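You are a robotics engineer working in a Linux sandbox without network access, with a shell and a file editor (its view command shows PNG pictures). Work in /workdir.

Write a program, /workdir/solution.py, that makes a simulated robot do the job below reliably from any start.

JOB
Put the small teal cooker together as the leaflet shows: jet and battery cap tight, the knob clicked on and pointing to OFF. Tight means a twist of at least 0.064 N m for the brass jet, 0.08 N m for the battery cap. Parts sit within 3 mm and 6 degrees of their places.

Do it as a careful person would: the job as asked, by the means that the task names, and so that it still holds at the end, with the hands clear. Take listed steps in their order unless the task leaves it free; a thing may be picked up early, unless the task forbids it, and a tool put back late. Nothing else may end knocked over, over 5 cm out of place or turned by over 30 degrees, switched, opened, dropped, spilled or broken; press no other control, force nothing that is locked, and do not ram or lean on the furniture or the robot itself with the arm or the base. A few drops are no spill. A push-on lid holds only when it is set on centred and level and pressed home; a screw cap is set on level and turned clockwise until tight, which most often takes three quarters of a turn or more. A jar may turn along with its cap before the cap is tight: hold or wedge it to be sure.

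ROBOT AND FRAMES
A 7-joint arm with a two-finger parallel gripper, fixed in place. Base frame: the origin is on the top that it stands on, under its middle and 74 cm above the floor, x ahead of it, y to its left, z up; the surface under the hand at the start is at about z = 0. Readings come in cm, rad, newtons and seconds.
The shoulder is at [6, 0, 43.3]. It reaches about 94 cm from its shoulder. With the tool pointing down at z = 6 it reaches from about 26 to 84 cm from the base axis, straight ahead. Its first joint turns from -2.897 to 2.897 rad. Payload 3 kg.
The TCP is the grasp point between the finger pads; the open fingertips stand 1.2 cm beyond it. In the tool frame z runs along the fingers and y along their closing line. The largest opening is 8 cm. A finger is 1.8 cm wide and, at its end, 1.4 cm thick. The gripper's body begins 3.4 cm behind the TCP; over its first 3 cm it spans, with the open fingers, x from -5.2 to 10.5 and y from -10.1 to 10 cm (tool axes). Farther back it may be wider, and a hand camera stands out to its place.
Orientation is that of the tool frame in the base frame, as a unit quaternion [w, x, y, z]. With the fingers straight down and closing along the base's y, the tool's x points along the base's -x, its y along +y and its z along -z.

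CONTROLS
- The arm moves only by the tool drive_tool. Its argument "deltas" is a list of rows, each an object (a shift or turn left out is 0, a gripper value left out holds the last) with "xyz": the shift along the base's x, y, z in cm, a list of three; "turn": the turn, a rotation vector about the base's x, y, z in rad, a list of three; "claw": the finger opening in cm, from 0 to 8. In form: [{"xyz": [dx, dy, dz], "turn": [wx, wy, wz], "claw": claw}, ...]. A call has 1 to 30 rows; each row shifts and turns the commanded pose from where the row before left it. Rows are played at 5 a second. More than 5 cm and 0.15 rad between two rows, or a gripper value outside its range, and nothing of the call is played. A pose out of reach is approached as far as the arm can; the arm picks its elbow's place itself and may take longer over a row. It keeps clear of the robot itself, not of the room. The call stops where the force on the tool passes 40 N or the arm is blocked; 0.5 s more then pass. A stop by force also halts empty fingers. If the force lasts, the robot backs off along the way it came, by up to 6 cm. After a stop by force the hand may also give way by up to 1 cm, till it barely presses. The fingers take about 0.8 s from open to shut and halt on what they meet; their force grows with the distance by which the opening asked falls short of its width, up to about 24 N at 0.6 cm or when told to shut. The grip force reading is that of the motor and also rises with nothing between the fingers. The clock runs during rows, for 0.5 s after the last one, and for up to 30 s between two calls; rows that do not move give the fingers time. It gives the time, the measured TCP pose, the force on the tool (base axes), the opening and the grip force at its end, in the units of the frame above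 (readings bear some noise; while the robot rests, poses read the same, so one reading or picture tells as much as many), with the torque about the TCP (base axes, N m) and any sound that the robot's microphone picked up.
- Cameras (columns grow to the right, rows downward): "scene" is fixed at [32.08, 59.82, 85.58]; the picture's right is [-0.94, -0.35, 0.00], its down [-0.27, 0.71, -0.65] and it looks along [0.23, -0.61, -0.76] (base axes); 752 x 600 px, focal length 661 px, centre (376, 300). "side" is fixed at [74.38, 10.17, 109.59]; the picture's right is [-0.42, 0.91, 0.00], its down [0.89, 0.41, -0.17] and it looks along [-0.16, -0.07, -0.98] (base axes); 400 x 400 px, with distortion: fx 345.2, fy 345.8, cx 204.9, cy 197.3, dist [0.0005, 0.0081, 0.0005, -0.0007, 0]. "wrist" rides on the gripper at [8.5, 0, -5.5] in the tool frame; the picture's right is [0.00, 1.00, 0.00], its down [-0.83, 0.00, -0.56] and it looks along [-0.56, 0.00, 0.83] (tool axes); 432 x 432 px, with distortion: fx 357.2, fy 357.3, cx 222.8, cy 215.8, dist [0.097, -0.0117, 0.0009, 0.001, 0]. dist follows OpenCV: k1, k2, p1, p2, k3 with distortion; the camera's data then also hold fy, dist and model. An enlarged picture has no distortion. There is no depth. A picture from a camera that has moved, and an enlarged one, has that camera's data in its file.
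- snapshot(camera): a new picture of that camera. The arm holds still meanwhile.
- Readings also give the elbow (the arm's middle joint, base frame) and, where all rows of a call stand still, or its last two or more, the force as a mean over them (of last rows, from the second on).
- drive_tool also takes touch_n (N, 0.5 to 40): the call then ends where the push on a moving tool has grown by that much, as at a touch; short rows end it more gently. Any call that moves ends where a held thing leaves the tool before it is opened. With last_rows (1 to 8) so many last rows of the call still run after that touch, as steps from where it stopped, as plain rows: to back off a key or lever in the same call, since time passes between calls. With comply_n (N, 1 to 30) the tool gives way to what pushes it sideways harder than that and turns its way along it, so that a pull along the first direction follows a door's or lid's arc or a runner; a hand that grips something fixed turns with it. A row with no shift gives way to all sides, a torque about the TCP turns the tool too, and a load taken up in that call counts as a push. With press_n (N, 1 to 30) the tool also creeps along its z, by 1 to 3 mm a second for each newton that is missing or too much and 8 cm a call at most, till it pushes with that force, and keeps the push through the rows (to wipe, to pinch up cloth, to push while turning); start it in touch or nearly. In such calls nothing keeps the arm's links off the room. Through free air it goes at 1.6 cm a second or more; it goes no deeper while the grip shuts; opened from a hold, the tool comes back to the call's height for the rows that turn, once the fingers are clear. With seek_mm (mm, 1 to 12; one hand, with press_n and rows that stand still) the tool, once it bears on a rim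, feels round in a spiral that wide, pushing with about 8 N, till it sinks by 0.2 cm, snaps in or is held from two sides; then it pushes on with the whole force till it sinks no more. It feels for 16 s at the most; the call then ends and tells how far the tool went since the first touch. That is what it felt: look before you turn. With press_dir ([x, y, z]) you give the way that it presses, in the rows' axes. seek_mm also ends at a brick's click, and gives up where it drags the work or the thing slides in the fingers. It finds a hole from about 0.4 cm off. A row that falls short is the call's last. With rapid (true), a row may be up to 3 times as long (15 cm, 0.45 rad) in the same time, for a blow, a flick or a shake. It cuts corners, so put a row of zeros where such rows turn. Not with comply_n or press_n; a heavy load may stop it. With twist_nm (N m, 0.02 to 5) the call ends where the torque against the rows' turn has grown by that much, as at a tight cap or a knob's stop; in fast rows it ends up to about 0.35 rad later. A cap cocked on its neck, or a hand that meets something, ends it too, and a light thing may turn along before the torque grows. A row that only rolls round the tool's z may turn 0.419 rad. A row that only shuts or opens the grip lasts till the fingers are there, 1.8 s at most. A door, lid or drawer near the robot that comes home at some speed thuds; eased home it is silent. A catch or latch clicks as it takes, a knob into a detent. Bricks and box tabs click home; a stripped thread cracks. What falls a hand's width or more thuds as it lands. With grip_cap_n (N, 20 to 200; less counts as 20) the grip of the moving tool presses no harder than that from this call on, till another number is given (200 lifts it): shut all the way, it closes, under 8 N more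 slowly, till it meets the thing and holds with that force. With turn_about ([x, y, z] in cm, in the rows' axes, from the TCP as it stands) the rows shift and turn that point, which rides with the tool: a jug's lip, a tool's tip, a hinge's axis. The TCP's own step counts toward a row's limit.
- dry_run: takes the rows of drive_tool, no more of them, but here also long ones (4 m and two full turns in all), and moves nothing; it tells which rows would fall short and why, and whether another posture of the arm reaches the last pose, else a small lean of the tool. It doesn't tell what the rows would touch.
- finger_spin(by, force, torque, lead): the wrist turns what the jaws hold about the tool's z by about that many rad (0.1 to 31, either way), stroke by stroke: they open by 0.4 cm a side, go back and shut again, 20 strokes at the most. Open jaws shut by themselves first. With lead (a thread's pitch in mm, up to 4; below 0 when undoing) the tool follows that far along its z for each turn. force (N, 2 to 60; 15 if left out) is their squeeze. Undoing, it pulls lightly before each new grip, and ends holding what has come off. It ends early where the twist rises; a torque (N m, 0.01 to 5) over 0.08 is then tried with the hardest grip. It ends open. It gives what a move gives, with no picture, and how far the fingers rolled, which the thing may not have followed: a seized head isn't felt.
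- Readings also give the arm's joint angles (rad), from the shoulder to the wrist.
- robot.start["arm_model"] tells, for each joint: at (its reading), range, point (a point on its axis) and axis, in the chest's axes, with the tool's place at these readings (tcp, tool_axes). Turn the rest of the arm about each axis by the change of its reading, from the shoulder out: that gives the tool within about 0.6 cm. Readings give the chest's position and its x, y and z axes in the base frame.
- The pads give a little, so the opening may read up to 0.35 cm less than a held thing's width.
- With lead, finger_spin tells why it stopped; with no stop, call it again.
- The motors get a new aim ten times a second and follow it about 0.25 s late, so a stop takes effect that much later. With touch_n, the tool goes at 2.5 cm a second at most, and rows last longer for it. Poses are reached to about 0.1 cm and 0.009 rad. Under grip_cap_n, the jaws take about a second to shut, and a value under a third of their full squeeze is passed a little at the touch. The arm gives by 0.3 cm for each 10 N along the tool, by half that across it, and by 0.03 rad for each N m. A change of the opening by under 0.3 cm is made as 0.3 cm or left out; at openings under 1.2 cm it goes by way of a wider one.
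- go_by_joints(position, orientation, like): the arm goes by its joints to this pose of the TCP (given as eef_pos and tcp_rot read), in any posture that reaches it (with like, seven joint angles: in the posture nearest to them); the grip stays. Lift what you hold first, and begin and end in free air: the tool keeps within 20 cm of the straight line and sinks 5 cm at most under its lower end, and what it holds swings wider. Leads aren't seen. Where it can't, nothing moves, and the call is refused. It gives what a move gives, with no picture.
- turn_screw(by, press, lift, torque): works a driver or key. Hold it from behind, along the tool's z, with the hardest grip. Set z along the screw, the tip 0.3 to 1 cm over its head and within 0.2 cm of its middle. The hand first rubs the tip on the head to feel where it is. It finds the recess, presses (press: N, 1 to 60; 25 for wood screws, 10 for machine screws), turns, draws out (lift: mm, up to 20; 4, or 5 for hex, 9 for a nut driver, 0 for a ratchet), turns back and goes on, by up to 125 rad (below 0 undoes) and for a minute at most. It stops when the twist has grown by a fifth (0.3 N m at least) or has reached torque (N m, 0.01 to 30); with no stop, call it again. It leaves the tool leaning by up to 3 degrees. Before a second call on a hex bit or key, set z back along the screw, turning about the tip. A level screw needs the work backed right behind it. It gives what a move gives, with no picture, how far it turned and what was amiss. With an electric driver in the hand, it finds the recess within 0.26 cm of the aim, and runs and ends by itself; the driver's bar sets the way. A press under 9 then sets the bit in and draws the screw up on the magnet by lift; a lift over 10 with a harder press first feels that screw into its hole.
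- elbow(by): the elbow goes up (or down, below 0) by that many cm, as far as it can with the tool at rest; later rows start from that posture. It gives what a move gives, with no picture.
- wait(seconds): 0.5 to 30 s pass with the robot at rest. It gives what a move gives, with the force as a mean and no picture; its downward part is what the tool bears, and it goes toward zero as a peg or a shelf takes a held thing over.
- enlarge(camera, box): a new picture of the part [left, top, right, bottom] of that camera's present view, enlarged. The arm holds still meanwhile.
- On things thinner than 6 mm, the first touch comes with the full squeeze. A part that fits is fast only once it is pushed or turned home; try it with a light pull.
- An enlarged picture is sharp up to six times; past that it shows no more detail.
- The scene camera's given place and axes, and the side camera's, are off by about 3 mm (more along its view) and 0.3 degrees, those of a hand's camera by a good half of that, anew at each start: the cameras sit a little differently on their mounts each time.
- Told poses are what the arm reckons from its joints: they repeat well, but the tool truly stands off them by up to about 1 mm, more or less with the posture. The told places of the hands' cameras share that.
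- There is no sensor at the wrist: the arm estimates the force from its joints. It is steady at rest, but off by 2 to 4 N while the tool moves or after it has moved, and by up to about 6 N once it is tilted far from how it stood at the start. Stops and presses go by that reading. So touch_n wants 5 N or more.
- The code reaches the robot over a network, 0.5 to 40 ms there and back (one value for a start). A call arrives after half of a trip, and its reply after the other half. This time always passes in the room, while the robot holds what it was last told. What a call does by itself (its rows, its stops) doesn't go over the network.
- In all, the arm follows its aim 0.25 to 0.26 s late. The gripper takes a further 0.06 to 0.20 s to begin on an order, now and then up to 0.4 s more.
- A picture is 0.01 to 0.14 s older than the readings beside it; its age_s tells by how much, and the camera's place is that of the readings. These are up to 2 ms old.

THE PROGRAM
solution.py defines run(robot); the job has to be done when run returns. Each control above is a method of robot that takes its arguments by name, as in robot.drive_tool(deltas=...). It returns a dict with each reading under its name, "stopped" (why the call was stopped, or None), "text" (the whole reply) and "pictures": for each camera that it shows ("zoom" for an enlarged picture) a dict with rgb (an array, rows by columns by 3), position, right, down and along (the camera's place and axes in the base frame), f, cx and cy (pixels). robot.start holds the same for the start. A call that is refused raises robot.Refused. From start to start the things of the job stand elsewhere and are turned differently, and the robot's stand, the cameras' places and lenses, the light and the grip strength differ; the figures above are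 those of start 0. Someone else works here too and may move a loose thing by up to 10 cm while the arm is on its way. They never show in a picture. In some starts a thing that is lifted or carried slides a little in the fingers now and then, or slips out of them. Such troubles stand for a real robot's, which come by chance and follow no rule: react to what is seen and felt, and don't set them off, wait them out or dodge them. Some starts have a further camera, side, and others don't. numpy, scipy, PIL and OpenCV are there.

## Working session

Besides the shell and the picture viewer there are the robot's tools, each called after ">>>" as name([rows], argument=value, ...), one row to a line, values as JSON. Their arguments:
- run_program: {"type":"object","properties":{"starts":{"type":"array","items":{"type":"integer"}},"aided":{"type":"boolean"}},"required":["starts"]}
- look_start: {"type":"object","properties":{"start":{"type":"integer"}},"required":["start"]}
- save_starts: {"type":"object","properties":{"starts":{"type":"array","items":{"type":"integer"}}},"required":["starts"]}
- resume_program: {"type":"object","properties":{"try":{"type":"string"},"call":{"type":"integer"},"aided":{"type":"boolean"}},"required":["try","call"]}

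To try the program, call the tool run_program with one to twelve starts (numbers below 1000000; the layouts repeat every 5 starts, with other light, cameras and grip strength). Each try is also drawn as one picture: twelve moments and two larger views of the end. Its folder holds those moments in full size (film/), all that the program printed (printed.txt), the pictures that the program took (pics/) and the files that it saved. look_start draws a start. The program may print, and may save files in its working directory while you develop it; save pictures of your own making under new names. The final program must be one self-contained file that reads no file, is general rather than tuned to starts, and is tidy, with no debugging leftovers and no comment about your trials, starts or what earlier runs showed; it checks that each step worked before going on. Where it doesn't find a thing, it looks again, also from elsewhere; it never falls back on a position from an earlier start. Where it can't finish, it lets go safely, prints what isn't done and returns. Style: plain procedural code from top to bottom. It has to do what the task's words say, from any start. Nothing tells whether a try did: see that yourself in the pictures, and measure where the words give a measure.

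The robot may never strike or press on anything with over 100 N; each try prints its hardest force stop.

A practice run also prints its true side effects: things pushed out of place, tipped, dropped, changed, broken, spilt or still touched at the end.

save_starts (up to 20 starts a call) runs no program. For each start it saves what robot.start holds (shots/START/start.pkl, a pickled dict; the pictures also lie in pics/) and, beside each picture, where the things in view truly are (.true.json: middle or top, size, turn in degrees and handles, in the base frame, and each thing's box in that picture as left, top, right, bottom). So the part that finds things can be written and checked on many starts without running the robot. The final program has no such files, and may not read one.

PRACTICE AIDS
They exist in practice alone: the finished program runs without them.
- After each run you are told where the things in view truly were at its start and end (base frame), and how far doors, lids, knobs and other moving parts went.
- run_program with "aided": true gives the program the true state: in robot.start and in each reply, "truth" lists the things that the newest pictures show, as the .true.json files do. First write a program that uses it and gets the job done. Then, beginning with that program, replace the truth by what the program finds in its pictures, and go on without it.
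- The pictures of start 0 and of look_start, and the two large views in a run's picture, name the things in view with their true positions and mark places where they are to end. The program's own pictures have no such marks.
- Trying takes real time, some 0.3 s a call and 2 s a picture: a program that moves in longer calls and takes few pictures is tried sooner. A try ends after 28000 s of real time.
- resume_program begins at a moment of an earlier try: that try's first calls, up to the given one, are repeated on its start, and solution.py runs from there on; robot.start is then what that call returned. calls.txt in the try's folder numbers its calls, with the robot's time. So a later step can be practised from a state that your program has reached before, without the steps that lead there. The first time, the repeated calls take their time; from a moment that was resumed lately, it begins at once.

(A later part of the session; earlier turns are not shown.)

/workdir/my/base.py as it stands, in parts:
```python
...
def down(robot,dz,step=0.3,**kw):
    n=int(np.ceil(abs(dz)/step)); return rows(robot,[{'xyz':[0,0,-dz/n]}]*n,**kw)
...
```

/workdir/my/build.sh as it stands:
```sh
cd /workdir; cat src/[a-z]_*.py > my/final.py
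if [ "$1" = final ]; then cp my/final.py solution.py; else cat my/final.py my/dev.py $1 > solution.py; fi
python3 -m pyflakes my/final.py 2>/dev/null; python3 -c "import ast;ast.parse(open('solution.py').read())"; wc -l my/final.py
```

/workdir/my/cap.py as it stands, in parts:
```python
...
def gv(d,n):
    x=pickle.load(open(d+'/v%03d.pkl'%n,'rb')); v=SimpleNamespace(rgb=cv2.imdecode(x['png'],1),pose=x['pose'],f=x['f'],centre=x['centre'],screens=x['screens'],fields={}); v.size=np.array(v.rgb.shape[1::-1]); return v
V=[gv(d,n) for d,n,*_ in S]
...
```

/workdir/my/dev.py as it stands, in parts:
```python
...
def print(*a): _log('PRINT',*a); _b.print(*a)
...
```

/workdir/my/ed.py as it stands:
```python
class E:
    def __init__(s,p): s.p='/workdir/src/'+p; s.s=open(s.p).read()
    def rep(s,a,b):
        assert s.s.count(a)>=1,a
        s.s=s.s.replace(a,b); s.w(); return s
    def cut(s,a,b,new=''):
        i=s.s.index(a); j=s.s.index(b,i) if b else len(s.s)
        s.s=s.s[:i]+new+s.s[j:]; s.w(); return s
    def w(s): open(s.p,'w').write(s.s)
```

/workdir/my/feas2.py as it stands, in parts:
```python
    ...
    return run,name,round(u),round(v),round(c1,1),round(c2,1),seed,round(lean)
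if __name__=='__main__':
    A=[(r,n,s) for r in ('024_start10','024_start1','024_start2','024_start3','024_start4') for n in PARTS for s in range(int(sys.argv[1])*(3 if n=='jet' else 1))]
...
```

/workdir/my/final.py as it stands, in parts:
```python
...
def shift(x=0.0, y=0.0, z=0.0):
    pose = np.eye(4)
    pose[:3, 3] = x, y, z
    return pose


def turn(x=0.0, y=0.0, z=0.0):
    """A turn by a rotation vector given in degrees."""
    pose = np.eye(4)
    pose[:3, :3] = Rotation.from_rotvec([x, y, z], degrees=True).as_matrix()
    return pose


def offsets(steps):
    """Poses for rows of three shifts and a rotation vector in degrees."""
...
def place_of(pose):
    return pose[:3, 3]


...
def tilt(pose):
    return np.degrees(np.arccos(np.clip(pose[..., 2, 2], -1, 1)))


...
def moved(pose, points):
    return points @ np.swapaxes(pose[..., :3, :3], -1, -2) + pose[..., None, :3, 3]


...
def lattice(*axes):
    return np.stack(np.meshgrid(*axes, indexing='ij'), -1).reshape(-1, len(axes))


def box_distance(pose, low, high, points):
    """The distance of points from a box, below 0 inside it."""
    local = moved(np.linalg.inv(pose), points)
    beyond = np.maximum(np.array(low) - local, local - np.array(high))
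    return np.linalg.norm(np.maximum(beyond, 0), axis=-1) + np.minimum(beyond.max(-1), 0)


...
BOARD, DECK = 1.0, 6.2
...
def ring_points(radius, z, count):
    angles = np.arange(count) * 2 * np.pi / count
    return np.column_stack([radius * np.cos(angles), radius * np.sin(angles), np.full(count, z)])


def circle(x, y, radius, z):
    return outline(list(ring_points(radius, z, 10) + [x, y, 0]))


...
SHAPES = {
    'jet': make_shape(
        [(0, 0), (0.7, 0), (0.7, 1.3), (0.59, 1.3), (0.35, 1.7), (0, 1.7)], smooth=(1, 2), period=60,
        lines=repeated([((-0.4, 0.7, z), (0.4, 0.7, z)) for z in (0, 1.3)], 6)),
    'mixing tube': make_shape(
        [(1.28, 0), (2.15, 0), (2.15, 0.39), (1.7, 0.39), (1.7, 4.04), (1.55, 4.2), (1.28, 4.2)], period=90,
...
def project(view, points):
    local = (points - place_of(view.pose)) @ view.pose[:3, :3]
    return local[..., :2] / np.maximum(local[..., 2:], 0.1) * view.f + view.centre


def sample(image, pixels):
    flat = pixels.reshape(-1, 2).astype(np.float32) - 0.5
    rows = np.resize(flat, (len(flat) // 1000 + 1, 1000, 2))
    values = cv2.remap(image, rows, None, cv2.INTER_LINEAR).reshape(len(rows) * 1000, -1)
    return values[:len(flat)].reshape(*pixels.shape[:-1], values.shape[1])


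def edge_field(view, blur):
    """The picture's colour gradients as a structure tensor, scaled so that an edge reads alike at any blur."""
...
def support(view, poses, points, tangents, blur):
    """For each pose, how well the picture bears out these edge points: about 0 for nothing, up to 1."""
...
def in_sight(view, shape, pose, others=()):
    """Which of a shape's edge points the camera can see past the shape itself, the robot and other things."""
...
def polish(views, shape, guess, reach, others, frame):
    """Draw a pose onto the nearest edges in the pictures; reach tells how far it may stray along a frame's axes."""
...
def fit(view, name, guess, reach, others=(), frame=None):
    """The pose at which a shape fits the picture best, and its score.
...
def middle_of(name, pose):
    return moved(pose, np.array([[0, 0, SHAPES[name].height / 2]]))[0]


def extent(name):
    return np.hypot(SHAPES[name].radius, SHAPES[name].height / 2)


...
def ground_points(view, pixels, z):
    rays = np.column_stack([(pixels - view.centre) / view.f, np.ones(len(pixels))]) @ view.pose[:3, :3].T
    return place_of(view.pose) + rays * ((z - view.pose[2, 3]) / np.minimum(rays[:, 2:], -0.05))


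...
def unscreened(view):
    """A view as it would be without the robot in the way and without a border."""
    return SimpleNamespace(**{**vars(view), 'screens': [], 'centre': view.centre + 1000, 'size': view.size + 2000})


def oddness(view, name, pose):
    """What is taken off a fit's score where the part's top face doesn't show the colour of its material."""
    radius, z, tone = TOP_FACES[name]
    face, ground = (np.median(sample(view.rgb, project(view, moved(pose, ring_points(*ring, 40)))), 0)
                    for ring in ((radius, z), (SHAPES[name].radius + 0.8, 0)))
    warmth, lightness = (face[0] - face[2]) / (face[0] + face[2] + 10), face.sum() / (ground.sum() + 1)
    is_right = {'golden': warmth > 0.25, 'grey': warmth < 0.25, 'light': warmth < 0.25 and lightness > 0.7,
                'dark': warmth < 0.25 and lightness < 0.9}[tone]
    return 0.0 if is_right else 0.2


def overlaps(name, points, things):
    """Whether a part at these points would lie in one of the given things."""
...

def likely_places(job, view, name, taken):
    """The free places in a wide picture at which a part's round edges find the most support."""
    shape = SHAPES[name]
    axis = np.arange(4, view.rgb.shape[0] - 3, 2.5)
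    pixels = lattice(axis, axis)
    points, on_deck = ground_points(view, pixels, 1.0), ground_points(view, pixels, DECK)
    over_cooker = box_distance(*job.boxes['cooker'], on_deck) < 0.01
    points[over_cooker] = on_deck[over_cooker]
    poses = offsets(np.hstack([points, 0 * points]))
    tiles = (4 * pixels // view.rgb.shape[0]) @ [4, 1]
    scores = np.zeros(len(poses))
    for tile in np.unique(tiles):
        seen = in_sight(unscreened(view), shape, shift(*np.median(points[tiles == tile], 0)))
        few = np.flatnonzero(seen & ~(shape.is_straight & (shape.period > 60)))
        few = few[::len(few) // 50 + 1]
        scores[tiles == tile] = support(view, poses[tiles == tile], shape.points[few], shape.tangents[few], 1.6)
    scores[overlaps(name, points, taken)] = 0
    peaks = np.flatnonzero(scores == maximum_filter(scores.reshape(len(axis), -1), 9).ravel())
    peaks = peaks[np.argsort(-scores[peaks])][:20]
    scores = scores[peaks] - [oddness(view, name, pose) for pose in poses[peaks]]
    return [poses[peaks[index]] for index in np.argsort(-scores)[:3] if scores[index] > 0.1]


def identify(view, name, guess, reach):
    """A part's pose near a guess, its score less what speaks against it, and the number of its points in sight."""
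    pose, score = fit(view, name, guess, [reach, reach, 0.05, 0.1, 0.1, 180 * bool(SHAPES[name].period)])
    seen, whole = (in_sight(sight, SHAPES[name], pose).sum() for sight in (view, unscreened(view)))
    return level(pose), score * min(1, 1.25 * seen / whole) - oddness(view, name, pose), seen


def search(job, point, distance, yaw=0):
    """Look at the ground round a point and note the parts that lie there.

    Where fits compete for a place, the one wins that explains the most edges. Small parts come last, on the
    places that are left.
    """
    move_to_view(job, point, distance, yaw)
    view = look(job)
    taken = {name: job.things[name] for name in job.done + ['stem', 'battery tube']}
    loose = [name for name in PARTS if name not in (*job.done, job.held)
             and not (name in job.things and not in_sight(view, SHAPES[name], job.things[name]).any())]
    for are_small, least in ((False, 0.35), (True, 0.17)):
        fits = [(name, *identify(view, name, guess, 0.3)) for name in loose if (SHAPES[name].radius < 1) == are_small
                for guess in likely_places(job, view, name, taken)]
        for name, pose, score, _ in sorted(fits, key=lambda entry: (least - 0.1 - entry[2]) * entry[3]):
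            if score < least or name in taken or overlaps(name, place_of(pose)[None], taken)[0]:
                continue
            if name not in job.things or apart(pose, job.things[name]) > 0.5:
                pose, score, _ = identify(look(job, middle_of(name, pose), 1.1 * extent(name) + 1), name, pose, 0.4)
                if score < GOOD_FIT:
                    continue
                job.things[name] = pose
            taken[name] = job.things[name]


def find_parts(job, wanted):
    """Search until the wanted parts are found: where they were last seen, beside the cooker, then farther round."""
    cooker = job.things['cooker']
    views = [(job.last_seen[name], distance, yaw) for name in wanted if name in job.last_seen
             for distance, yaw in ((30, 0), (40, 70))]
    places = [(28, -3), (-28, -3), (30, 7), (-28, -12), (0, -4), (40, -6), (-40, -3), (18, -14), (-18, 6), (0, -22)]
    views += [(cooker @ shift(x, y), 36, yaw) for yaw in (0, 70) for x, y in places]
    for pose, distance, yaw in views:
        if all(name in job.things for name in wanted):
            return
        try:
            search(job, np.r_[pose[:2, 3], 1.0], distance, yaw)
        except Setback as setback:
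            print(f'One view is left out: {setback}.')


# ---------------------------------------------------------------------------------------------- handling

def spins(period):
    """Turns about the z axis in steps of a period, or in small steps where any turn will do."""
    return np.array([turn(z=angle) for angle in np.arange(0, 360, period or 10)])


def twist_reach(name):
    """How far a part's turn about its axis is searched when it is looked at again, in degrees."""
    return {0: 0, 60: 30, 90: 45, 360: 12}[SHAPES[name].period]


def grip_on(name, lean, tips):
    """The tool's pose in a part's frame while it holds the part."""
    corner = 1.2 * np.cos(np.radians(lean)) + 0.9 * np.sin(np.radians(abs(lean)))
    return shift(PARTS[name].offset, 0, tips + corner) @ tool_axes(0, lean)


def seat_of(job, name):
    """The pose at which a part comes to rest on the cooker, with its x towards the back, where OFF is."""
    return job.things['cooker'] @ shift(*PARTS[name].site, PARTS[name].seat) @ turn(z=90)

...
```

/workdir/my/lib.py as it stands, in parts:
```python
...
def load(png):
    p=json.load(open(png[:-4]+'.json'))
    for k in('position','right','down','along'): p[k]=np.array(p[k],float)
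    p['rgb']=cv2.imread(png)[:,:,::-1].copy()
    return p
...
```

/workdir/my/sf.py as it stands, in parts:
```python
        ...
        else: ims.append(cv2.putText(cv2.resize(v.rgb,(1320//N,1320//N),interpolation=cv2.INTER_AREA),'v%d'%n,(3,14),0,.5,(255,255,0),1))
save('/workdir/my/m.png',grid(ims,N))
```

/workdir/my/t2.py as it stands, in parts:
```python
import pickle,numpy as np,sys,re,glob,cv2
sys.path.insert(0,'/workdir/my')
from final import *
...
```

>>> run_program(starts=[0,1,2,3,4,5,6,9], aided=true)

```text
start 0: the program ran to its end; ended at 323 s after 271 calls; force stops 0; side effects: none; picture: runs/030_start0/film.png
truly, at the start (base frame, cm): small teal cooker middle [49.9, -8.3, 4.2], turned 136.0 degrees; mixing tube middle [39.9, 11.6, 3.1], turned 138.0 degrees; copper air collar middle [33.7, 16.9, 1.7], turned 138.0 degrees; spill dish middle [27.7, 5.4, 1.8], turned 138.0 degrees; burner cup middle [26.2, 22.3, 2.1], turned 138.0 degrees; brass flame ring middle [42.1, 19.8, 1.9], turned 138.0 degrees; black burner disc middle [35.0, 25.9, 1.7], turned 138.0 degrees; black pot rest middle [65.6, -31.6, 4.3], turned 135.0 degrees; spark battery middle [15.4, 11.0, 3.5], turned 138.0 degrees; chrome dial ring middle [83.0, -25.7, 1.5], turned 135.0 degrees; brass jet middle [71.0, -13.7, 1.9], turned 135.0 degrees; battery cap middle [20.0, 16.0, 2.4], turned 138.0 degrees; pointer knob middle [76.9, -19.6, 2.3], turned 135.0 degrees; cooker leaflet middle [29.3, -29.4, 13.3], turned 132.0 degrees
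truly, at the end (base frame, cm): small teal cooker middle [49.9, -8.3, 4.2], turned 136.0 degrees; mixing tube middle [40.9, 10.6, 3.1], turned 138.0 degrees; copper air collar middle [36.3, 14.0, 1.7], turned 126.0 degrees; spill dish middle [31.8, 4.0, 1.8], turned 139.0 degrees; burner cup middle [26.3, 22.3, 2.1], turned 138.0 degrees; brass flame ring middle [42.6, 19.2, 1.9], turned 137.0 degrees; black burner disc middle [37.1, 24.0, 1.7], turned 135.0 degrees; black pot rest middle [65.2, -24.6, 4.3], turned 178.0 degrees; spark battery middle [15.4, 11.0, 3.5], turned 138.0 degrees; chrome dial ring middle [83.1, -25.8, 1.5], turned 135.0 degrees; brass jet middle [65.5, -14.1, 1.8], turned -180.0 degrees; battery cap middle [45.5, 12.8, 2.4], turned -150.0 degrees; pointer knob middle [70.0, -8.7, 2.3], turned 135.0 degrees; cooker parts board middle [69.4, -27.7, 0.5], turned 135.0 degrees; cooker leaflet middle [29.3, -29.4, 13.3], turned 132.0 degrees

start 1: the program ran to its end; ended at 326 s after 280 calls; force stops 0; side effects: sv bezel on the floor; picture: runs/030_start1/film.png
truly, at the start (base frame, cm): small teal cooker middle [28.3, -40.1, 4.2], turned 87.0 degrees; mixing tube middle [33.9, -20.9, 3.1], turned 90.0 degrees; copper air collar middle [33.7, -12.7, 1.7], turned 90.0 degrees; spill dish middle [21.1, -16.0, 1.8], turned 90.0 degrees; burner cup middle [32.6, -3.6, 2.1], turned 90.0 degrees; brass flame ring middle [41.5, -17.0, 1.9], turned 90.0 degrees; black burner disc middle [41.3, -7.6, 1.7], turned 90.0 degrees; black pot rest middle [23.2, -68.2, 4.3], turned 90.0 degrees; spark battery middle [17.0, -3.2, 3.5], turned 90.0 degrees; chrome dial ring middle [39.8, -76.3, 1.5], turned 90.0 degrees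; brass jet middle [39.6, -59.3, 1.9], turned 90.0 degrees; battery cap middle [23.8, -3.1, 2.4], turned 90.0 degrees; pointer knob middle [39.7, -67.6, 2.3], turned 90.0 degrees; cooker parts board middle [29.1, -11.9, 1.1], turned 90.0 degrees
truly, at the end (base frame, cm): small teal cooker middle [28.3, -40.1, 4.2], turned 87.0 degrees; mixing tube middle [34.1, -21.7, 3.1], turned 90.0 degrees; copper air collar middle [33.7, -12.6, 1.7], turned 90.0 degrees; spill dish middle [22.1, -18.6, 1.8], turned 90.0 degrees; burner cup middle [34.9, -7.7, 2.1], turned 84.0 degrees; brass flame ring middle [40.2, -21.1, 1.9], turned 80.0 degrees; black burner disc middle [41.2, -7.6, 1.7], turned 90.0 degrees; black pot rest middle [29.4, -61.5, 6.9], turned 148.0 degrees; spark battery middle [26.8, -8.5, 3.5], turned 91.0 degrees; chrome dial ring middle [103.3, -144.7, -73.5], turned 123.0 degrees; brass jet middle [36.6, -55.5, 1.9], turned 107.0 degrees; battery cap middle [40.5, -21.2, 3.0], turned 70.0 degrees; pointer knob middle [43.1, -59.0, 2.3], turned 90.0 degrees; cooker parts board middle [29.1, -11.9, 1.1], turned 90.0 degrees

start 2: the program ran to its end; ended at 336 s after 283 calls; force stops 0; side effects: none; picture: runs/030_start2/film.png
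truly, at the start (base frame, cm): small teal cooker middle [49.1, -7.9, 4.2], turned 136.0 degrees; mixing tube middle [39.8, 11.4, 3.1], turned 139.0 degrees; copper air collar middle [33.5, 16.7, 1.7], turned 139.0 degrees; spill dish middle [27.6, 5.1, 1.8], turned 139.0 degrees; burner cup middle [26.0, 21.9, 2.1], turned 139.0 degrees; brass flame ring middle [41.9, 19.6, 1.9], turned 139.0 degrees; black burner disc middle [34.7, 25.7, 1.7], turned 139.0 degrees; black pot rest middle [65.9, -30.9, 4.3], turned 136.0 degrees; spark battery middle [15.4, 10.5, 3.5], turned 139.0 degrees; chrome dial ring middle [83.3, -24.8, 1.5], turned 136.0 degrees; brass jet middle [71.2, -12.9, 1.9], turned 136.0 degrees; battery cap middle [19.8, 15.6, 2.4], turned 139.0 degrees; pointer knob middle [77.1, -18.7, 2.3], turned 136.0 degrees; cooker parts board middle [29.9, 13.7, 1.1], turned 139.0 degrees
truly, at the end (base frame, cm): small teal cooker middle [49.1, -7.9, 4.2], turned 136.0 degrees; mixing tube middle [45.9, 3.6, 8.3], turned 111.0 degrees; copper air collar middle [34.7, 15.9, 1.7], turned 134.0 degrees; spill dish middle [31.3, 4.3, 1.8], turned 139.0 degrees; burner cup middle [32.9, 19.3, 2.8], turned 126.0 degrees; brass flame ring middle [42.8, 18.2, 1.9], turned 142.0 degrees; black burner disc middle [38.2, 22.7, 1.7], turned 131.0 degrees; black pot rest middle [66.5, -27.5, 4.3], turned 157.0 degrees; spark battery middle [24.7, 13.2, 3.5], turned 139.0 degrees; chrome dial ring middle [83.6, -12.8, 0.5], turned 109.0 degrees; brass jet middle [71.1, -12.9, 1.9], turned 136.0 degrees; battery cap middle [48.2, 15.6, 2.4], turned 33.0 degrees; pointer knob middle [73.0, -8.9, 2.3], turned 139.0 degrees; cooker parts board middle [29.9, 13.7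, 1.1], turned 139.0 degrees

start 3: the program ran to its end; ended at 320 s after 274 calls; force stops 0; side effects: none; picture: runs/030_start3/film.png
truly, at the start (base frame, cm): small teal cooker middle [49.8, -6.2, 4.2], turned 140.0 degrees; mixing tube middle [39.6, 11.2, 3.1], turned 134.0 degrees; copper air collar middle [33.7, 17.0, 1.7], turned 134.0 degrees; spill dish middle [26.9, 5.9, 1.8], turned 134.0 degrees; burner cup middle [26.7, 22.8, 2.1], turned 134.0 degrees; brass flame ring middle [42.4, 19.2, 1.9], turned 134.0 degrees; black burner disc middle [35.8, 25.8, 1.7], turned 134.0 degrees; black pot rest middle [66.0, -31.4, 4.3], turned 134.0 degrees; spark battery middle [15.1, 12.4, 3.5], turned 134.0 degrees; chrome dial ring middle [83.6, -25.8, 1.5], turned 134.0 degrees; brass jet middle [71.8, -13.6, 1.9], turned 134.0 degrees; battery cap middle [20.0, 17.1, 2.4], turned 134.0 degrees; pointer knob middle [77.6, -19.6, 2.3], turned 134.0 degrees; cooker leaflet middle [26.3, -29.8, 13.3], turned 130.0 degrees
truly, at the end (base frame, cm): small teal cooker middle [49.8, -6.2, 4.2], turned 140.0 degrees; mixing tube middle [46.3, 5.8, 8.3], turned 116.0 degrees; copper air collar middle [52.1, 7.9, 6.9], turned 129.0 degrees; spill dish middle [26.7, 5.9, 1.8], turned 134.0 degrees; burner cup middle [38.8, 16.1, 2.9], turned 108.0 degrees; brass flame ring middle [42.4, 19.2, 1.9], turned 134.0 degrees; black burner disc middle [37.7, 25.8, 1.7], turned -68.0 degrees; black pot rest middle [66.5, -26.0, 4.3], turned 168.0 degrees; spark battery middle [41.9, 14.6, 2.7], turned 173.0 degrees; chrome dial ring middle [72.7, -3.2, 0.5], turned 57.0 degrees; brass jet middle [70.2, -13.2, 1.9], turned 123.0 degrees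; battery cap middle [40.7, 19.8, 4.1], turned 122.0 degrees; pointer knob middle [77.5, -18.5, 2.3], turned 134.0 degrees; cooker parts board middle [29.9, 14.4, 1.1], turned 134.0 degrees; cooker parts board middle [70.0, -27.6, 0.5], turned 134.0 degrees; cooker leaflet middle [26.3, -29.8, 13.3], turned 130.0 degrees

start 4: the program ran to its end; ended at 332 s after 284 calls; force stops 0; side effects: none; picture: runs/030_start4/film.png
truly, at the start (base frame, cm): small teal cooker middle [28.6, -39.1, 4.2], turned 89.0 degrees; mixing tube middle [35.5, -19.5, 3.1], turned 91.0 degrees; copper air collar middle [35.1, -11.3, 1.7], turned 91.0 degrees; spill dish middle [22.6, -14.7, 1.8], turned 91.0 degrees; burner cup middle [34.0, -2.2, 2.1], turned 91.0 degrees; brass flame ring middle [43.0, -15.5, 1.9], turned 91.0 degrees; black burner disc middle [42.6, -6.1, 1.7], turned 91.0 degrees; black pot rest middle [23.5, -67.2, 4.3], turned 90.0 degrees; spark battery middle [18.4, -1.9, 3.5], turned 91.0 degrees; chrome dial ring middle [40.0, -75.3, 1.5], turned 90.0 degrees; brass jet middle [39.9, -58.3, 1.9], turned 90.0 degrees; battery cap middle [25.2, -1.8, 2.4], turned 91.0 degrees; pointer knob middle [39.9, -66.6, 2.3], turned 90.0 degrees; cooker parts board middle [30.5, -10.5, 1.1], turned 91.0 degrees
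truly, at the end (base frame, cm): small teal cooker middle [28.6, -39.1, 4.2], turned 89.0 degrees; mixing tube middle [34.3, -28.7, 8.3], turned 90.0 degrees; copper air collar middle [35.5, -18.9, 1.7], turned 74.0 degrees; spill dish middle [25.6, -15.6, 1.8], turned 89.0 degrees; burner cup middle [36.1, -23.8, 2.1], turned 57.0 degrees; brass flame ring middle [43.0, -15.6, 1.9], turned 91.0 degrees; black burner disc middle [42.6, -6.2, 1.7], turned 91.0 degrees; black pot rest middle [25.7, -65.1, 4.3], turned 110.0 degrees; spark battery middle [37.3, -9.8, 1.7], turned 116.0 degrees; chrome dial ring middle [40.6, -74.3, 1.5], turned 88.0 degrees; brass jet middle [32.5, -52.4, 0.9], turned 1.0 degrees; battery cap middle [39.6, -12.2, 2.4], turned 91.0 degrees; pointer knob middle [39.9, -66.6, 2.3], turned 90.0 degrees; cooker parts board middle [29.0, -67.2, 0.5], turned 90.0 degrees

start 5: the program ran to its end; ended at 318 s after 269 calls; force stops 0; side effects: sv bezel on the floor; picture: runs/030_start5/film.png
truly, at the start (base frame, cm): small teal cooker middle [49.9, -8.3, 4.2], turned 136.0 degrees; mixing tube middle [39.9, 11.6, 3.1], turned 138.0 degrees; copper air collar middle [33.7, 16.9, 1.7], turned 138.0 degrees; spill dish middle [27.7, 5.4, 1.8], turned 138.0 degrees; burner cup middle [26.2, 22.3, 2.1], turned 138.0 degrees; brass flame ring middle [42.1, 19.8, 1.9], turned 138.0 degrees; black burner disc middle [35.0, 25.9, 1.7], turned 138.0 degrees; black pot rest middle [65.6, -31.6, 4.3], turned 135.0 degrees; spark battery middle [15.4, 11.0, 3.5], turned 138.0 degrees; chrome dial ring middle [83.0, -25.7, 1.5], turned 135.0 degrees; brass jet middle [71.0, -13.7, 1.9], turned 135.0 degrees; battery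 cap middle [20.0, 16.0, 2.4], turned 138.0 degrees; pointer knob middle [76.9, -19.6, 2.3], turned 135.0 degrees; cooker leaflet middle [29.3, -29.4, 13.3], turned 132.0 degrees; cooker parts board middle [30.0, 14.0, 1.1], turned 138.0 degrees
truly, at the end (base frame, cm): small teal cooker middle [49.9, -8.3, 4.2], turned 136.0 degrees; mixing tube middle [39.8, 11.6, 3.1], turned 138.0 degrees; copper air collar middle [43.6, 8.5, 1.4], turned 96.0 degrees; spill dish middle [27.7, 5.5, 1.8], turned 138.0 degrees; burner cup middle [35.9, 22.0, 2.1], turned 84.0 degrees; brass flame ring middle [42.3, 19.5, 1.9], turned 138.0 degrees; black burner disc middle [47.2, 12.2, 1.3], turned 111.0 degrees; black pot rest middle [65.5, -31.6, 4.3], turned 135.0 degrees; spark battery middle [15.4, 11.0, 3.5], turned 138.0 degrees; chrome dial ring middle [83.8, -7.7, -73.5], turned 94.0 degrees; brass jet middle [72.8, -21.8, 1.8], turned -13.0 degrees; battery cap middle [19.9, 16.1, 2.4], turned 135.0 degrees; pointer knob middle [74.8, -17.5, 2.3], turned 134.0 degrees; cooker parts board middle [69.4, -27.7, 0.5], turned 135.0 degrees; cooker leaflet middle [29.3, -29.4, 13.3], turned 132.0 degrees

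start 6: the program ran to its end; ended at 336 s after 287 calls; force stops 0; side effects: none; picture: runs/030_start6/film.png
truly, at the start (base frame, cm): small teal cooker middle [28.3, -40.1, 4.2], turned 87.0 degrees; mixing tube middle [33.9, -20.9, 3.1], turned 90.0 degrees; copper air collar middle [33.7, -12.7, 1.7], turned 90.0 degrees; spill dish middle [21.1, -16.0, 1.8], turned 90.0 degrees; burner cup middle [32.6, -3.6, 2.1], turned 90.0 degrees; brass flame ring middle [41.5, -17.0, 1.9], turned 90.0 degrees; black burner disc middle [41.3, -7.6, 1.7], turned 90.0 degrees; black pot rest middle [23.2, -68.2, 4.3], turned 90.0 degrees; spark battery middle [17.0, -3.2, 3.5], turned 90.0 degrees; chrome dial ring middle [39.8, -76.3, 1.5], turned 90.0 degrees; brass jet middle [39.6, -59.3, 1.9], turned 90.0 degrees; battery cap middle [23.8, -3.1, 2.4], turned 90.0 degrees; pointer knob middle [39.7, -67.6, 2.3], turned 90.0 degrees; cooker leaflet middle [-1.7, -40.5, 13.3], turned 84.0 degrees
truly, at the end (base frame, cm): small teal cooker middle [28.3, -40.1, 4.2], turned 87.0 degrees; mixing tube middle [33.8, -28.2, 8.3], turned 89.0 degrees; copper air collar middle [33.7, -12.6, 1.7], turned 90.0 degrees; spill dish middle [24.2, -16.7, 2.5], turned 86.0 degrees; burner cup middle [32.6, -3.6, 2.1], turned 90.0 degrees; brass flame ring middle [39.8, -22.8, 1.9], turned 86.0 degrees; black burner disc middle [41.2, -7.6, 1.7], turned 90.0 degrees; black pot rest middle [24.0, -66.8, 4.3], turned 95.0 degrees; spark battery middle [30.7, -17.3, 1.7], turned 35.0 degrees; chrome dial ring middle [49.0, -65.6, 0.5], turned 37.0 degrees; brass jet middle [39.7, -59.4, 1.9], turned 90.0 degrees; battery cap middle [23.7, -3.1, 2.4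], turned 89.0 degrees; pointer knob middle [44.2, -55.7, 2.3], turned 93.0 degrees; cooker parts board middle [28.7, -68.2, 0.5], turned 90.0 degrees; cooker leaflet middle [-1.7, -40.5, 13.3], turned 84.0 degrees

start 9: the program ran to its end; ended at 328 s after 280 calls; force stops 0; side effects: none; picture: runs/030_start9/film.png
truly, at the start (base frame, cm): small teal cooker middle [28.6, -39.1, 4.2], turned 89.0 degrees; mixing tube middle [35.5, -19.5, 3.1], turned 91.0 degrees; copper air collar middle [35.1, -11.3, 1.7], turned 91.0 degrees; spill dish middle [22.6, -14.7, 1.8], turned 91.0 degrees; burner cup middle [34.0, -2.2, 2.1], turned 91.0 degrees; brass flame ring middle [43.0, -15.5, 1.9], turned 91.0 degrees; black burner disc middle [42.6, -6.1, 1.7], turned 91.0 degrees; black pot rest middle [23.5, -67.2, 4.3], turned 90.0 degrees; spark battery middle [18.4, -1.9, 3.5], turned 91.0 degrees; chrome dial ring middle [40.0, -75.3, 1.5], turned 90.0 degrees; brass jet middle [39.9, -58.3, 1.9], turned 90.0 degrees; battery cap middle [25.2, -1.8, 2.4], turned 91.0 degrees; pointer knob middle [39.9, -66.6, 2.3], turned 90.0 degrees; cooker parts board middle [30.5, -10.5, 1.1], turned 91.0 degrees
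truly, at the end (base frame, cm): small teal cooker middle [28.6, -39.1, 4.2], turned 89.0 degrees; mixing tube middle [34.1, -23.9, 2.7], turned 28.0 degrees; copper air collar middle [35.1, -11.3, 1.7], turned 91.0 degrees; spill dish middle [23.1, -17.4, 1.8], turned 91.0 degrees; burner cup middle [36.9, -7.8, 2.8], turned 80.0 degrees; brass flame ring middle [40.3, -23.0, 1.9], turned 82.0 degrees; black burner disc middle [42.8, -18.9, 2.2], turned 74.0 degrees; black pot rest middle [27.3, -63.1, 4.3], turned 127.0 degrees; spark battery middle [38.5, -15.7, 1.7], turned -176.0 degrees; chrome dial ring middle [40.1, -75.2, 1.5], turned 90.0 degrees; brass jet middle [34.7, -53.0, 0.8], turned 32.0 degrees; battery cap middle [40.3, -23.0, 3.1], turned 170.0 degrees; pointer knob middle [40.3, -66.4, 2.3], turned 89.0 degrees; cooker parts board middle [30.5, -10.5, 1.1], turned 91.0 degrees
```

```bash
cd /workdir && grep -h DROP runs/030_*/log.txt | grep -v "tilt 0 " | cut -d' ' -f4- | cut -c1-100; grep -c "tilt 0 v" runs/030_*/log.txt | cut -d: -f2 | xargs; for s in 0 1 5 6; do grep -A4 "GRIP battery yaw" runs/030_start$s/log.txt | grep -E "GRIP|FIT" | cut -c1-130; done
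```

```text
battery cap from [45 17 10] to [45.5 12.8 2.4] tilt 91 v 27
battery setback the battery is not where it was seen
air collar from [37 14 10] to [36.6 13.8 1.9] tilt 6 v 59
jet from [64 -11 10] to [65.5 -14.1 1.8] tilt 90 v 64
knob from [69 -8 10] to [70.0 -8.7 2.3] tilt 1 v 79
battery cap from [41 -18 10] to [41.6 -17.1 3.0] tilt 50 v 28
dial ring from [47 -62 10] gone v 53
pot rest from [30 -60 9] to [29.4 -61.5 6.9] tilt 17 v 56
burner cup from [35 -9 10] to [34.8 -8.2 2.3] tilt 5 v 76
battery cap from [44 17 10] to [45.5 15.4 2.5] tilt 90 v 27
burner cup from [34 17 13] to [32.9 19.3 2.8] tilt 22 v 67
battery from [42 14 12] to [41.5 15.0 2.8] tilt 62 v 34
burner cup from [36 18 10] to [38.8 16.1 2.9] tilt 26 v 49
burner disc from [41 20 10] to [37.7 25.8 1.7] tilt 180 v 54
flame ring setback the flame ring is not where it was seen
air collar from [48 6 13] to [52.1 7.9 6.9] tilt 180 v 81
burner cup from [36 -23 13] to [36.1 -23.8 2.1] tilt 33 v 74
battery setback the battery is not where it was seen
burner disc from [48 11 10] to [47.2 12.2 1.3] tilt 23 v 34
jet from [65 -11 11] to [72.8 -21.8 1.8] tilt 90 v 44
dial ring from [77 -12 11] gone v 59
air collar from [44 7 10] to [43.6 8.5 1.4] tilt 21 v 72
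battery from [35 -24 11] to [30.6 -17.3 1.7] tilt 90 v 34
spill dish from [24 -17 6] to [24.2 -16.7 2.5] tilt 8 v 54
battery cap from [43 -19 10] to [43.0 -15.5 3.1] tilt 96 v 29
battery from [38 -18 9] to [38.5 -15.7 1.7] tilt 90 v 34
air collar setback the air collar is not where it was seen
jet from [35 -53 10] to [34.7 -53.0 0.8] tilt 96 v 58
burner cup from [37 -9 10] to [36.9 -7.8 2.8] tilt 21 v 63
mixing tube from [36 -24 9] to [34.1 -23.9 2.7] tilt 76 v 78
burner disc from [42 -21 9] to [42.8 -18.9 2.2] tilt 18 v 83
7 8 10 7 11 7 10 5
62 73 GRIP battery yaw 180 lean 45
63 73 FIT v30 reach_for |battery| s 0.66 [15.44 10.98 1.00] yaw -0.0 tilt 0.0 d [0.02 -0.03 0.00] t 0.1 TRUE err [0.04 -0.02 0.00]
66 76 FIT v31 reach_for |battery| s 0.00 [15.25 10.89 1.00] yaw -0.0 tilt 0.0 d [-0.19 -0.10 0.00] t 0.0 TRUE err [-0.15 -0.11 0.0
62 67 GRIP battery yaw 159 lean 60
63 67 FIT v31 reach_for |battery| s 0.53 [17.02 -3.16 1.00] yaw 0.0 tilt 0.0 d [-0.01 0.02 0.00] t 0.1 TRUE err [0.02 0.04 0.00] t
66 70 FIT v32 reach_for |battery| s 0.73 [17.04 -3.18 1.00] yaw 0.0 tilt 0.0 d [0.01 -0.02 0.00] t 0.1 TRUE err [0.04 0.02 0.00] t
63 69 GRIP battery yaw -180 lean 45
64 69 FIT v30 reach_for |battery| s 0.57 [15.42 10.97 1.00] yaw -0.0 tilt 0.0 d [0.04 0.02 0.00] t 0.1 TRUE err [0.02 -0.03 0.00] 
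67 73 FIT v31 reach_for |battery| s 0.20 [15.49 10.95 1.00] yaw -0.0 tilt 0.0 d [0.07 -0.02 -0.00] t 0.1 TRUE err [0.09 -0.05 0.00
64 69 GRIP battery yaw -20 lean 45
65 69 FIT v31 reach_for |battery| s 0.44 [16.79 -3.09 1.00] yaw 0.0 tilt 0.0 d [-0.20 0.13 -0.00] t 0.1 TRUE err [-0.21 0.11 0.00]
68 73 FIT v32 reach_for |battery| s 0.47 [17.19 -3.32 1.00] yaw 0.0 tilt 0.0 d [0.40 -0.23 -0.00] t 0.1 TRUE err [0.19 -0.12 0.00]
```

```bash
cd /workdir && cat > my/e.py <<'E'
from ed import E
e=E('e_look.py')
e.rep('''    face, ground = (np.median(sample(view.rgb, project(view, moved(pose, ring_points(*ring, 40)))), 0)
                    for ring in ((radius, z), (SHAPES[name].radius + 0.8, 0)))
''','''    around = ring_points(SHAPES[name].radius + 0.8, 0, 40) + np.r_[middle_of(name, pose)[:2], lowest_z(name, pose)]
    face, ground = (np.median(sample(view.rgb, project(view, points)), 0)
                    for points in (moved(pose, ring_points(radius, z, 40)), around))
''')
e.rep('''def extent(name):''','''def lowest_z(name, pose):
    return moved(pose, SHAPES[name].points)[..., 2].min(-1)


def extent(name):''')
e.cut('def likely_places','def identify','''def likely_places(job, view, name, taken, attitude):
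    """The free places in a wide picture at which a part's edges find the most support, with their scores."""
    shape = SHAPES[name]
    axis = np.arange(4, view.rgb.shape[0] - 3, 2.5)
    pixels = lattice(axis, axis)
    points, on_deck = ground_points(view, pixels, BOARD), ground_points(view, pixels, DECK)
    over_cooker = box_distance(*job.boxes['cooker'], on_deck) < 0.01
    points[over_cooker] = on_deck[over_cooker]
    poses = offsets(np.hstack([points, 0 * points])) @ attitude
    tiles = (4 * pixels // view.rgb.shape[0]) @ [4, 1]
    scores = np.zeros(len(poses))
    for tile in np.unique(tiles):
        seen = in_sight(unscreened(view), shape, shift(*np.median(points[tiles == tile], 0)) @ attitude)
        few = np.flatnonzero(seen & ~(shape.is_straight & (shape.period > 60)))
        few = few[::len(few) // 50 + 1]
        scores[tiles == tile] = support(view, poses[tiles == tile], shape.points[few], shape.tangents[few], 1.6)
    scores[overlaps(name, points, taken)] = 0
    peaks = np.flatnonzero(scores == maximum_filter(scores.reshape(len(axis), -1), 9).ravel())
    peaks = peaks[np.argsort(-scores[peaks])][:20]
    scores = scores[peaks] - [oddness(view, name, pose) for pose in poses[peaks]]
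    return [(scores[index], poses[peaks[index]]) for index in np.argsort(-scores)[:3] if scores[index] > 0.1]


''')
e.rep("for guess in likely_places(job, view, name, taken)]","for _, guess in likely_places(job, view, name, taken, np.eye(4))]")
e.rep('''            taken[name] = job.things[name]

''','''            taken[name] = job.things[name]
    return view


def attitudes(name):
    """The ways in which a part may lie on level ground after a fall: upright, tipped, on its side, upside down."""
    shape = SHAPES[name]
    kinds = [(0, 1), (22, 6), (180, 1)] + [(55, 10), (90, 20)] * (shape.radius < 3)
    poses = [turn(z=360 * k / count) @ turn(y=angle) @ turn(z=30 * (name == 'jet')) @ shift(z=-shape.height / 2)
             for angle, count in kinds for k in range(count)]
    return [shift(z=-lowest_z(name, pose)) @ pose for pose in poses]


def without_others(job, view, name):
    """A view whose edges are blanked out where they belong to known things other than this part."""
    mask = np.ones(view.rgb.shape[:2], np.float32)
    for other, pose in job.things.items():
        if other not in (name, 'cooker'):
            shape = SHAPES[other]
            size = 1.5 + 0.12 * view.f / np.linalg.norm(place_of(pose - view.pose))
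            for pixel in project(view, moved(pose, shape.points[in_sight(view, shape, pose)])):
                cv2.circle(mask, tuple(pixel.astype(int).tolist()), int(size), 0, -1)
    return SimpleNamespace(**{**vars(view), 'fields': {blur: edge_field(view, blur) * mask[..., None] for blur in (1.6, 2, 3)}})


def sight_frame(view, point):
    """A frame at a point with its z along the camera's line of sight."""
    ray = point - place_of(view.pose)
    return shift(*point) @ turn(z=np.degrees(np.arctan2(ray[1], ray[0]))) @ turn(y=np.degrees(np.arccos(ray[2] / np.linalg.norm(ray))))


def merit_of(view, name, pose, score):
    """A fit's score less what speaks against it."""
    seen, whole = (in_sight(sight, SHAPES[name], pose).sum() for sight in (view, unscreened(view)))
    return score * min(1, 1.25 * seen / max(whole, 1)) - oddness(view, name, pose)


def fallen_places(job, view, name):
    """Up to three distinct points of a wide picture at which a part may lie in any attitude."""
    bare = without_others(job, view, name)
    guesses = [pair for attitude in attitudes(name) for pair in likely_places(job, bare, name, {}, attitude)]
    points = []
    for _, pose in sorted(guesses, key=lambda pair: -pair[0]):
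        if all(np.linalg.norm(middle_of(name, pose) - point) > 1 + extent(name) / 2 for point in points):
            points.append(middle_of(name, pose))
    return points[:3]


def fit_any_way(job, view, name, point):
    """The best fits of a part with its middle near a point, in whatever attitude, with their merits."""
    bare, fits = without_others(job, view, name), []
    reach = [0.7, 0.7, 0.0, 7, 7, 180 if SHAPES[name].period else 7]
    for attitude in attitudes(name):
        guess = shift(*point - middle_of(name, attitude)) @ attitude
        pose = fit(bare, name, guess, reach, (), sight_frame(view, point))[0]
        pose, score = polish([view], SHAPES[name], pose, np.array([1, 1, 2, 7, 7, 7]), (), sight_frame(view, point))
        fits.append((merit_of(view, name, pose, score), pose))
    return sorted(fits, key=lambda pair: -pair[0])[:5]


def fit_in_both(first, second, name, guess):
    """A pose from a first view, placed along that line of sight by a second one and drawn onto both, with its merit."""
    frame = sight_frame(first, middle_of(name, guess))
    pose = fit(second, name, guess, [0.15, 0.15, 3, 4, 4, 4], (), frame)[0]
    pose, score = polish([first, second], SHAPES[name], pose, np.array([1, 1, 1, 15, 15, 15]), (), frame)
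    return np.mean([merit_of(view, name, pose, score) for view in (first, second)]), pose

''')
E
(cd my && python3 e.py); sh my/build.sh final >/dev/null; cat > my/td.py <<'E'
import pickle,numpy as np,sys,glob,cv2,time
sys.path.insert(0,'/workdir/my')
from final import *
from multiprocessing import Pool
cv2.setNumThreads(1)
def ld(r,n):
    d=pickle.load(open(r+'/v%03d.pkl'%n,'rb')); rgb=cv2.imdecode(d['png'],1)
    return SimpleNamespace(rgb=rgb,pose=d['pose'],f=d['f'],centre=d['centre'],screens=d['screens'],fields={},size=np.array(rgb.shape[1::-1])),d
def cases():
    for r in sorted(glob.glob('/workdir/runs/030_*')):
        f=open(r+'/drops.pkl','rb')
        while True:
            try: yield (r,)+pickle.load(f)
            except EOFError: break
def draw(v,name,pose):
    im=v.rgb.copy(); sh=SHAPES[name]
    for p in project(v,moved(pose,sh.points[in_sight(v,sh,pose)])): cv2.circle(im,tuple(p.astype(int).tolist()),2,(255,0,255),-1)
    return cv2.resize(im,(216,216),interpolation=cv2.INTER_AREA)
def one(c):
    r,name,n,z,truth=c; t=truth[name]; m=np.array(t['centre']); t0=time.process_time()
    (w,d),(a,_),(b,_)=[ld(r,n+k) for k in range(3)]
    things={k:v for k,v in d['things'].items() if k not in truth or truth[k]['tilt']<3}
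    job=SimpleNamespace(things=things,boxes=d['boxes'])
    P=fallen_places(job,w,name); t1=time.process_time()
    pp=[np.linalg.norm(project(w,p[None])-project(w,m[None]))/12 for p in P]
    k=int(np.argmin(pp)) if pp and min(pp)<1.2 else -1
    fits=fit_any_way(job,a,name,P[k] if k>=0 else m); t2=time.process_time()
    res=[fit_in_both(a,b,name,p) for s,p in fits]; s,p=max(res,key=lambda x:x[0])
    e=middle_of(name,p)-m; bad=k<0 or abs(tilt(p)-t['tilt'])>5 or np.abs(e).max()>(.3 if t['tilt']<3 else .5) or s<.35
    txt='%s %s v%d rank %d s1 %.2f s %.2f tilt %.0f/%d err %s t %.0f %.0f %.0f'%(r[-1],name,n,k,fits[0][0],s,tilt(p),t['tilt'],np.round(e,1),t1-t0,t2-t1,time.process_time()-t2)
    im=np.vstack([draw(a,name,p),draw(b,name,p)]); cv2.putText(im,'%s v%d'%(r[-1],n),(2,14),0,.5,(255,0,0),1)
    return bad,txt,im,s
if __name__=='__main__':
    C=[c for c in cases() if (len(sys.argv)>1 and sys.argv[1]=='all') or c[4][c[1]]['tilt']>3]
    with Pool(int(__import__('os').cpu_count())) as p: R=p.map(one,C,1)
    for bad,txt,im,s in R:
        if bad: print(txt)
    print(len(R),'cases',sum(r[0] for r in R),'bad; good scores',np.round(np.percentile([r[3] for r in R if not r[0]],[0,10,50]),2),R[0][1])
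    T=[r[2] for r in R if r[0]][:12]
    while len(T)%6 or not T: T.append(0*R[0][2])
    cv2.imwrite('/workdir/my/m.png',np.vstack([np.hstack(T[i:i+6]) for i in range(0,len(T),6)])[...,::-1])
E
nproc; export OMP_NUM_THREADS=1 OPENBLAS_NUM_THREADS=1; time python3 my/td.py
```

```text
2multiprocessing.pool.RemoteTraceback: 
"""
Traceback (most recent call last):
  File "/workdir/my/td.py", line 24, in one
    P=fallen_places(job,w,name); t1=time.process_time()
  File "/workdir/my/final.py", line 933, in fallen_places
    guesses = [pair for attitude in attitudes(name) for pair in likely_places(job, bare, name, {}, attitude)]
                                    ~~~~~~~~~^^^^^^
  File "/workdir/my/final.py", line 900, in attitudes
    kinds = [(0, 1), (22, 6), (180, 1)] + [(55, 10), (90, 20)] * (shape.radius < 3)
                                          ~~~~~~~~~~~~~~~~~~~~~^~~~~~~~~~~~~~~~~~~~
TypeError: can't multiply sequence by non-int of type 'numpy.bool'
"""

The above exception was the direct cause of the following exception:

Traceback (most recent call last):
  File "/workdir/my/td.py", line 35, in <module>
    with Pool(int(__import__('os').cpu_count())) as p: R=p.map(one,C,1)
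                                                         ~~~~~^^^^^^^^^
TypeError: can't multiply sequence by non-int of type 'numpy.bool'

real	0m2.131s
user	0m3.156s
sys	0m0.258s
```

```bash
cd /workdir && sed -i 's/\* (shape.radius < 3)/* int(shape.radius < 3)/' src/e_look.py; sh my/build.sh final >/dev/null; export OMP_NUM_THREADS=1 OPENBLAS_NUM_THREADS=1; time python3 my/td.py
```

```text
0 jet v64 rank -1 s1 0.38 s 0.31 tilt 92/90 err [0.  0.1 0. ] t 6 5 1
1 pot rest v56 rank -1 s1 0.38 s 0.49 tilt 17/17 err [-0.3  0.1  0.1] t 2 5 2
3 battery v34 rank -1 s1 0.33 s 0.33 tilt 55/62 err [ 0.  -0.2 -1.7] t 6 5 1
3 air collar v81 rank 0 s1 0.69 s 0.62 tilt 2/180 err [0.1 0.  0. ] t 7 7 1
4 burner cup v74 rank -1 s1 0.30 s 0.38 tilt 26/33 err [-0.1  0.1  0.1] t 8 12 2
5 jet v44 rank -1 s1 -0.07 s 0.02 tilt 89/90 err [-0.6 -0.3  0.6] t 6 4 1
6 battery v34 rank -1 s1 0.49 s 0.36 tilt 87/90 err [-0.1  0.1 -0.3] t 6 5 1
9 battery cap v29 rank -1 s1 0.42 s 0.35 tilt 59/96 err [ 0.1  0.  -0.3] t 5 5 1
9 battery v34 rank -1 s1 0.42 s 0.32 tilt 94/90 err [-0.1  0.1  0.2] t 7 5 1
9 jet v58 rank -1 s1 0.33 s 0.18 tilt 96/96 err [ 0.1  0.  -0.2] t 6 6 1
9 mixing tube v78 rank -1 s1 0.29 s 0.28 tilt 89/76 err [ 0.1 -0.3 -0.2] t 7 10 2
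24 cases 11 bad; good scores [0.37 0.48 0.62] 0 battery cap v27 rank 0 s1 0.62 s 0.47 tilt 88/91 err [-0.1  0.1  0. ] t 6 5 1
real	2m58.470s
user	5m43.831s
sys	0m2.881s
```

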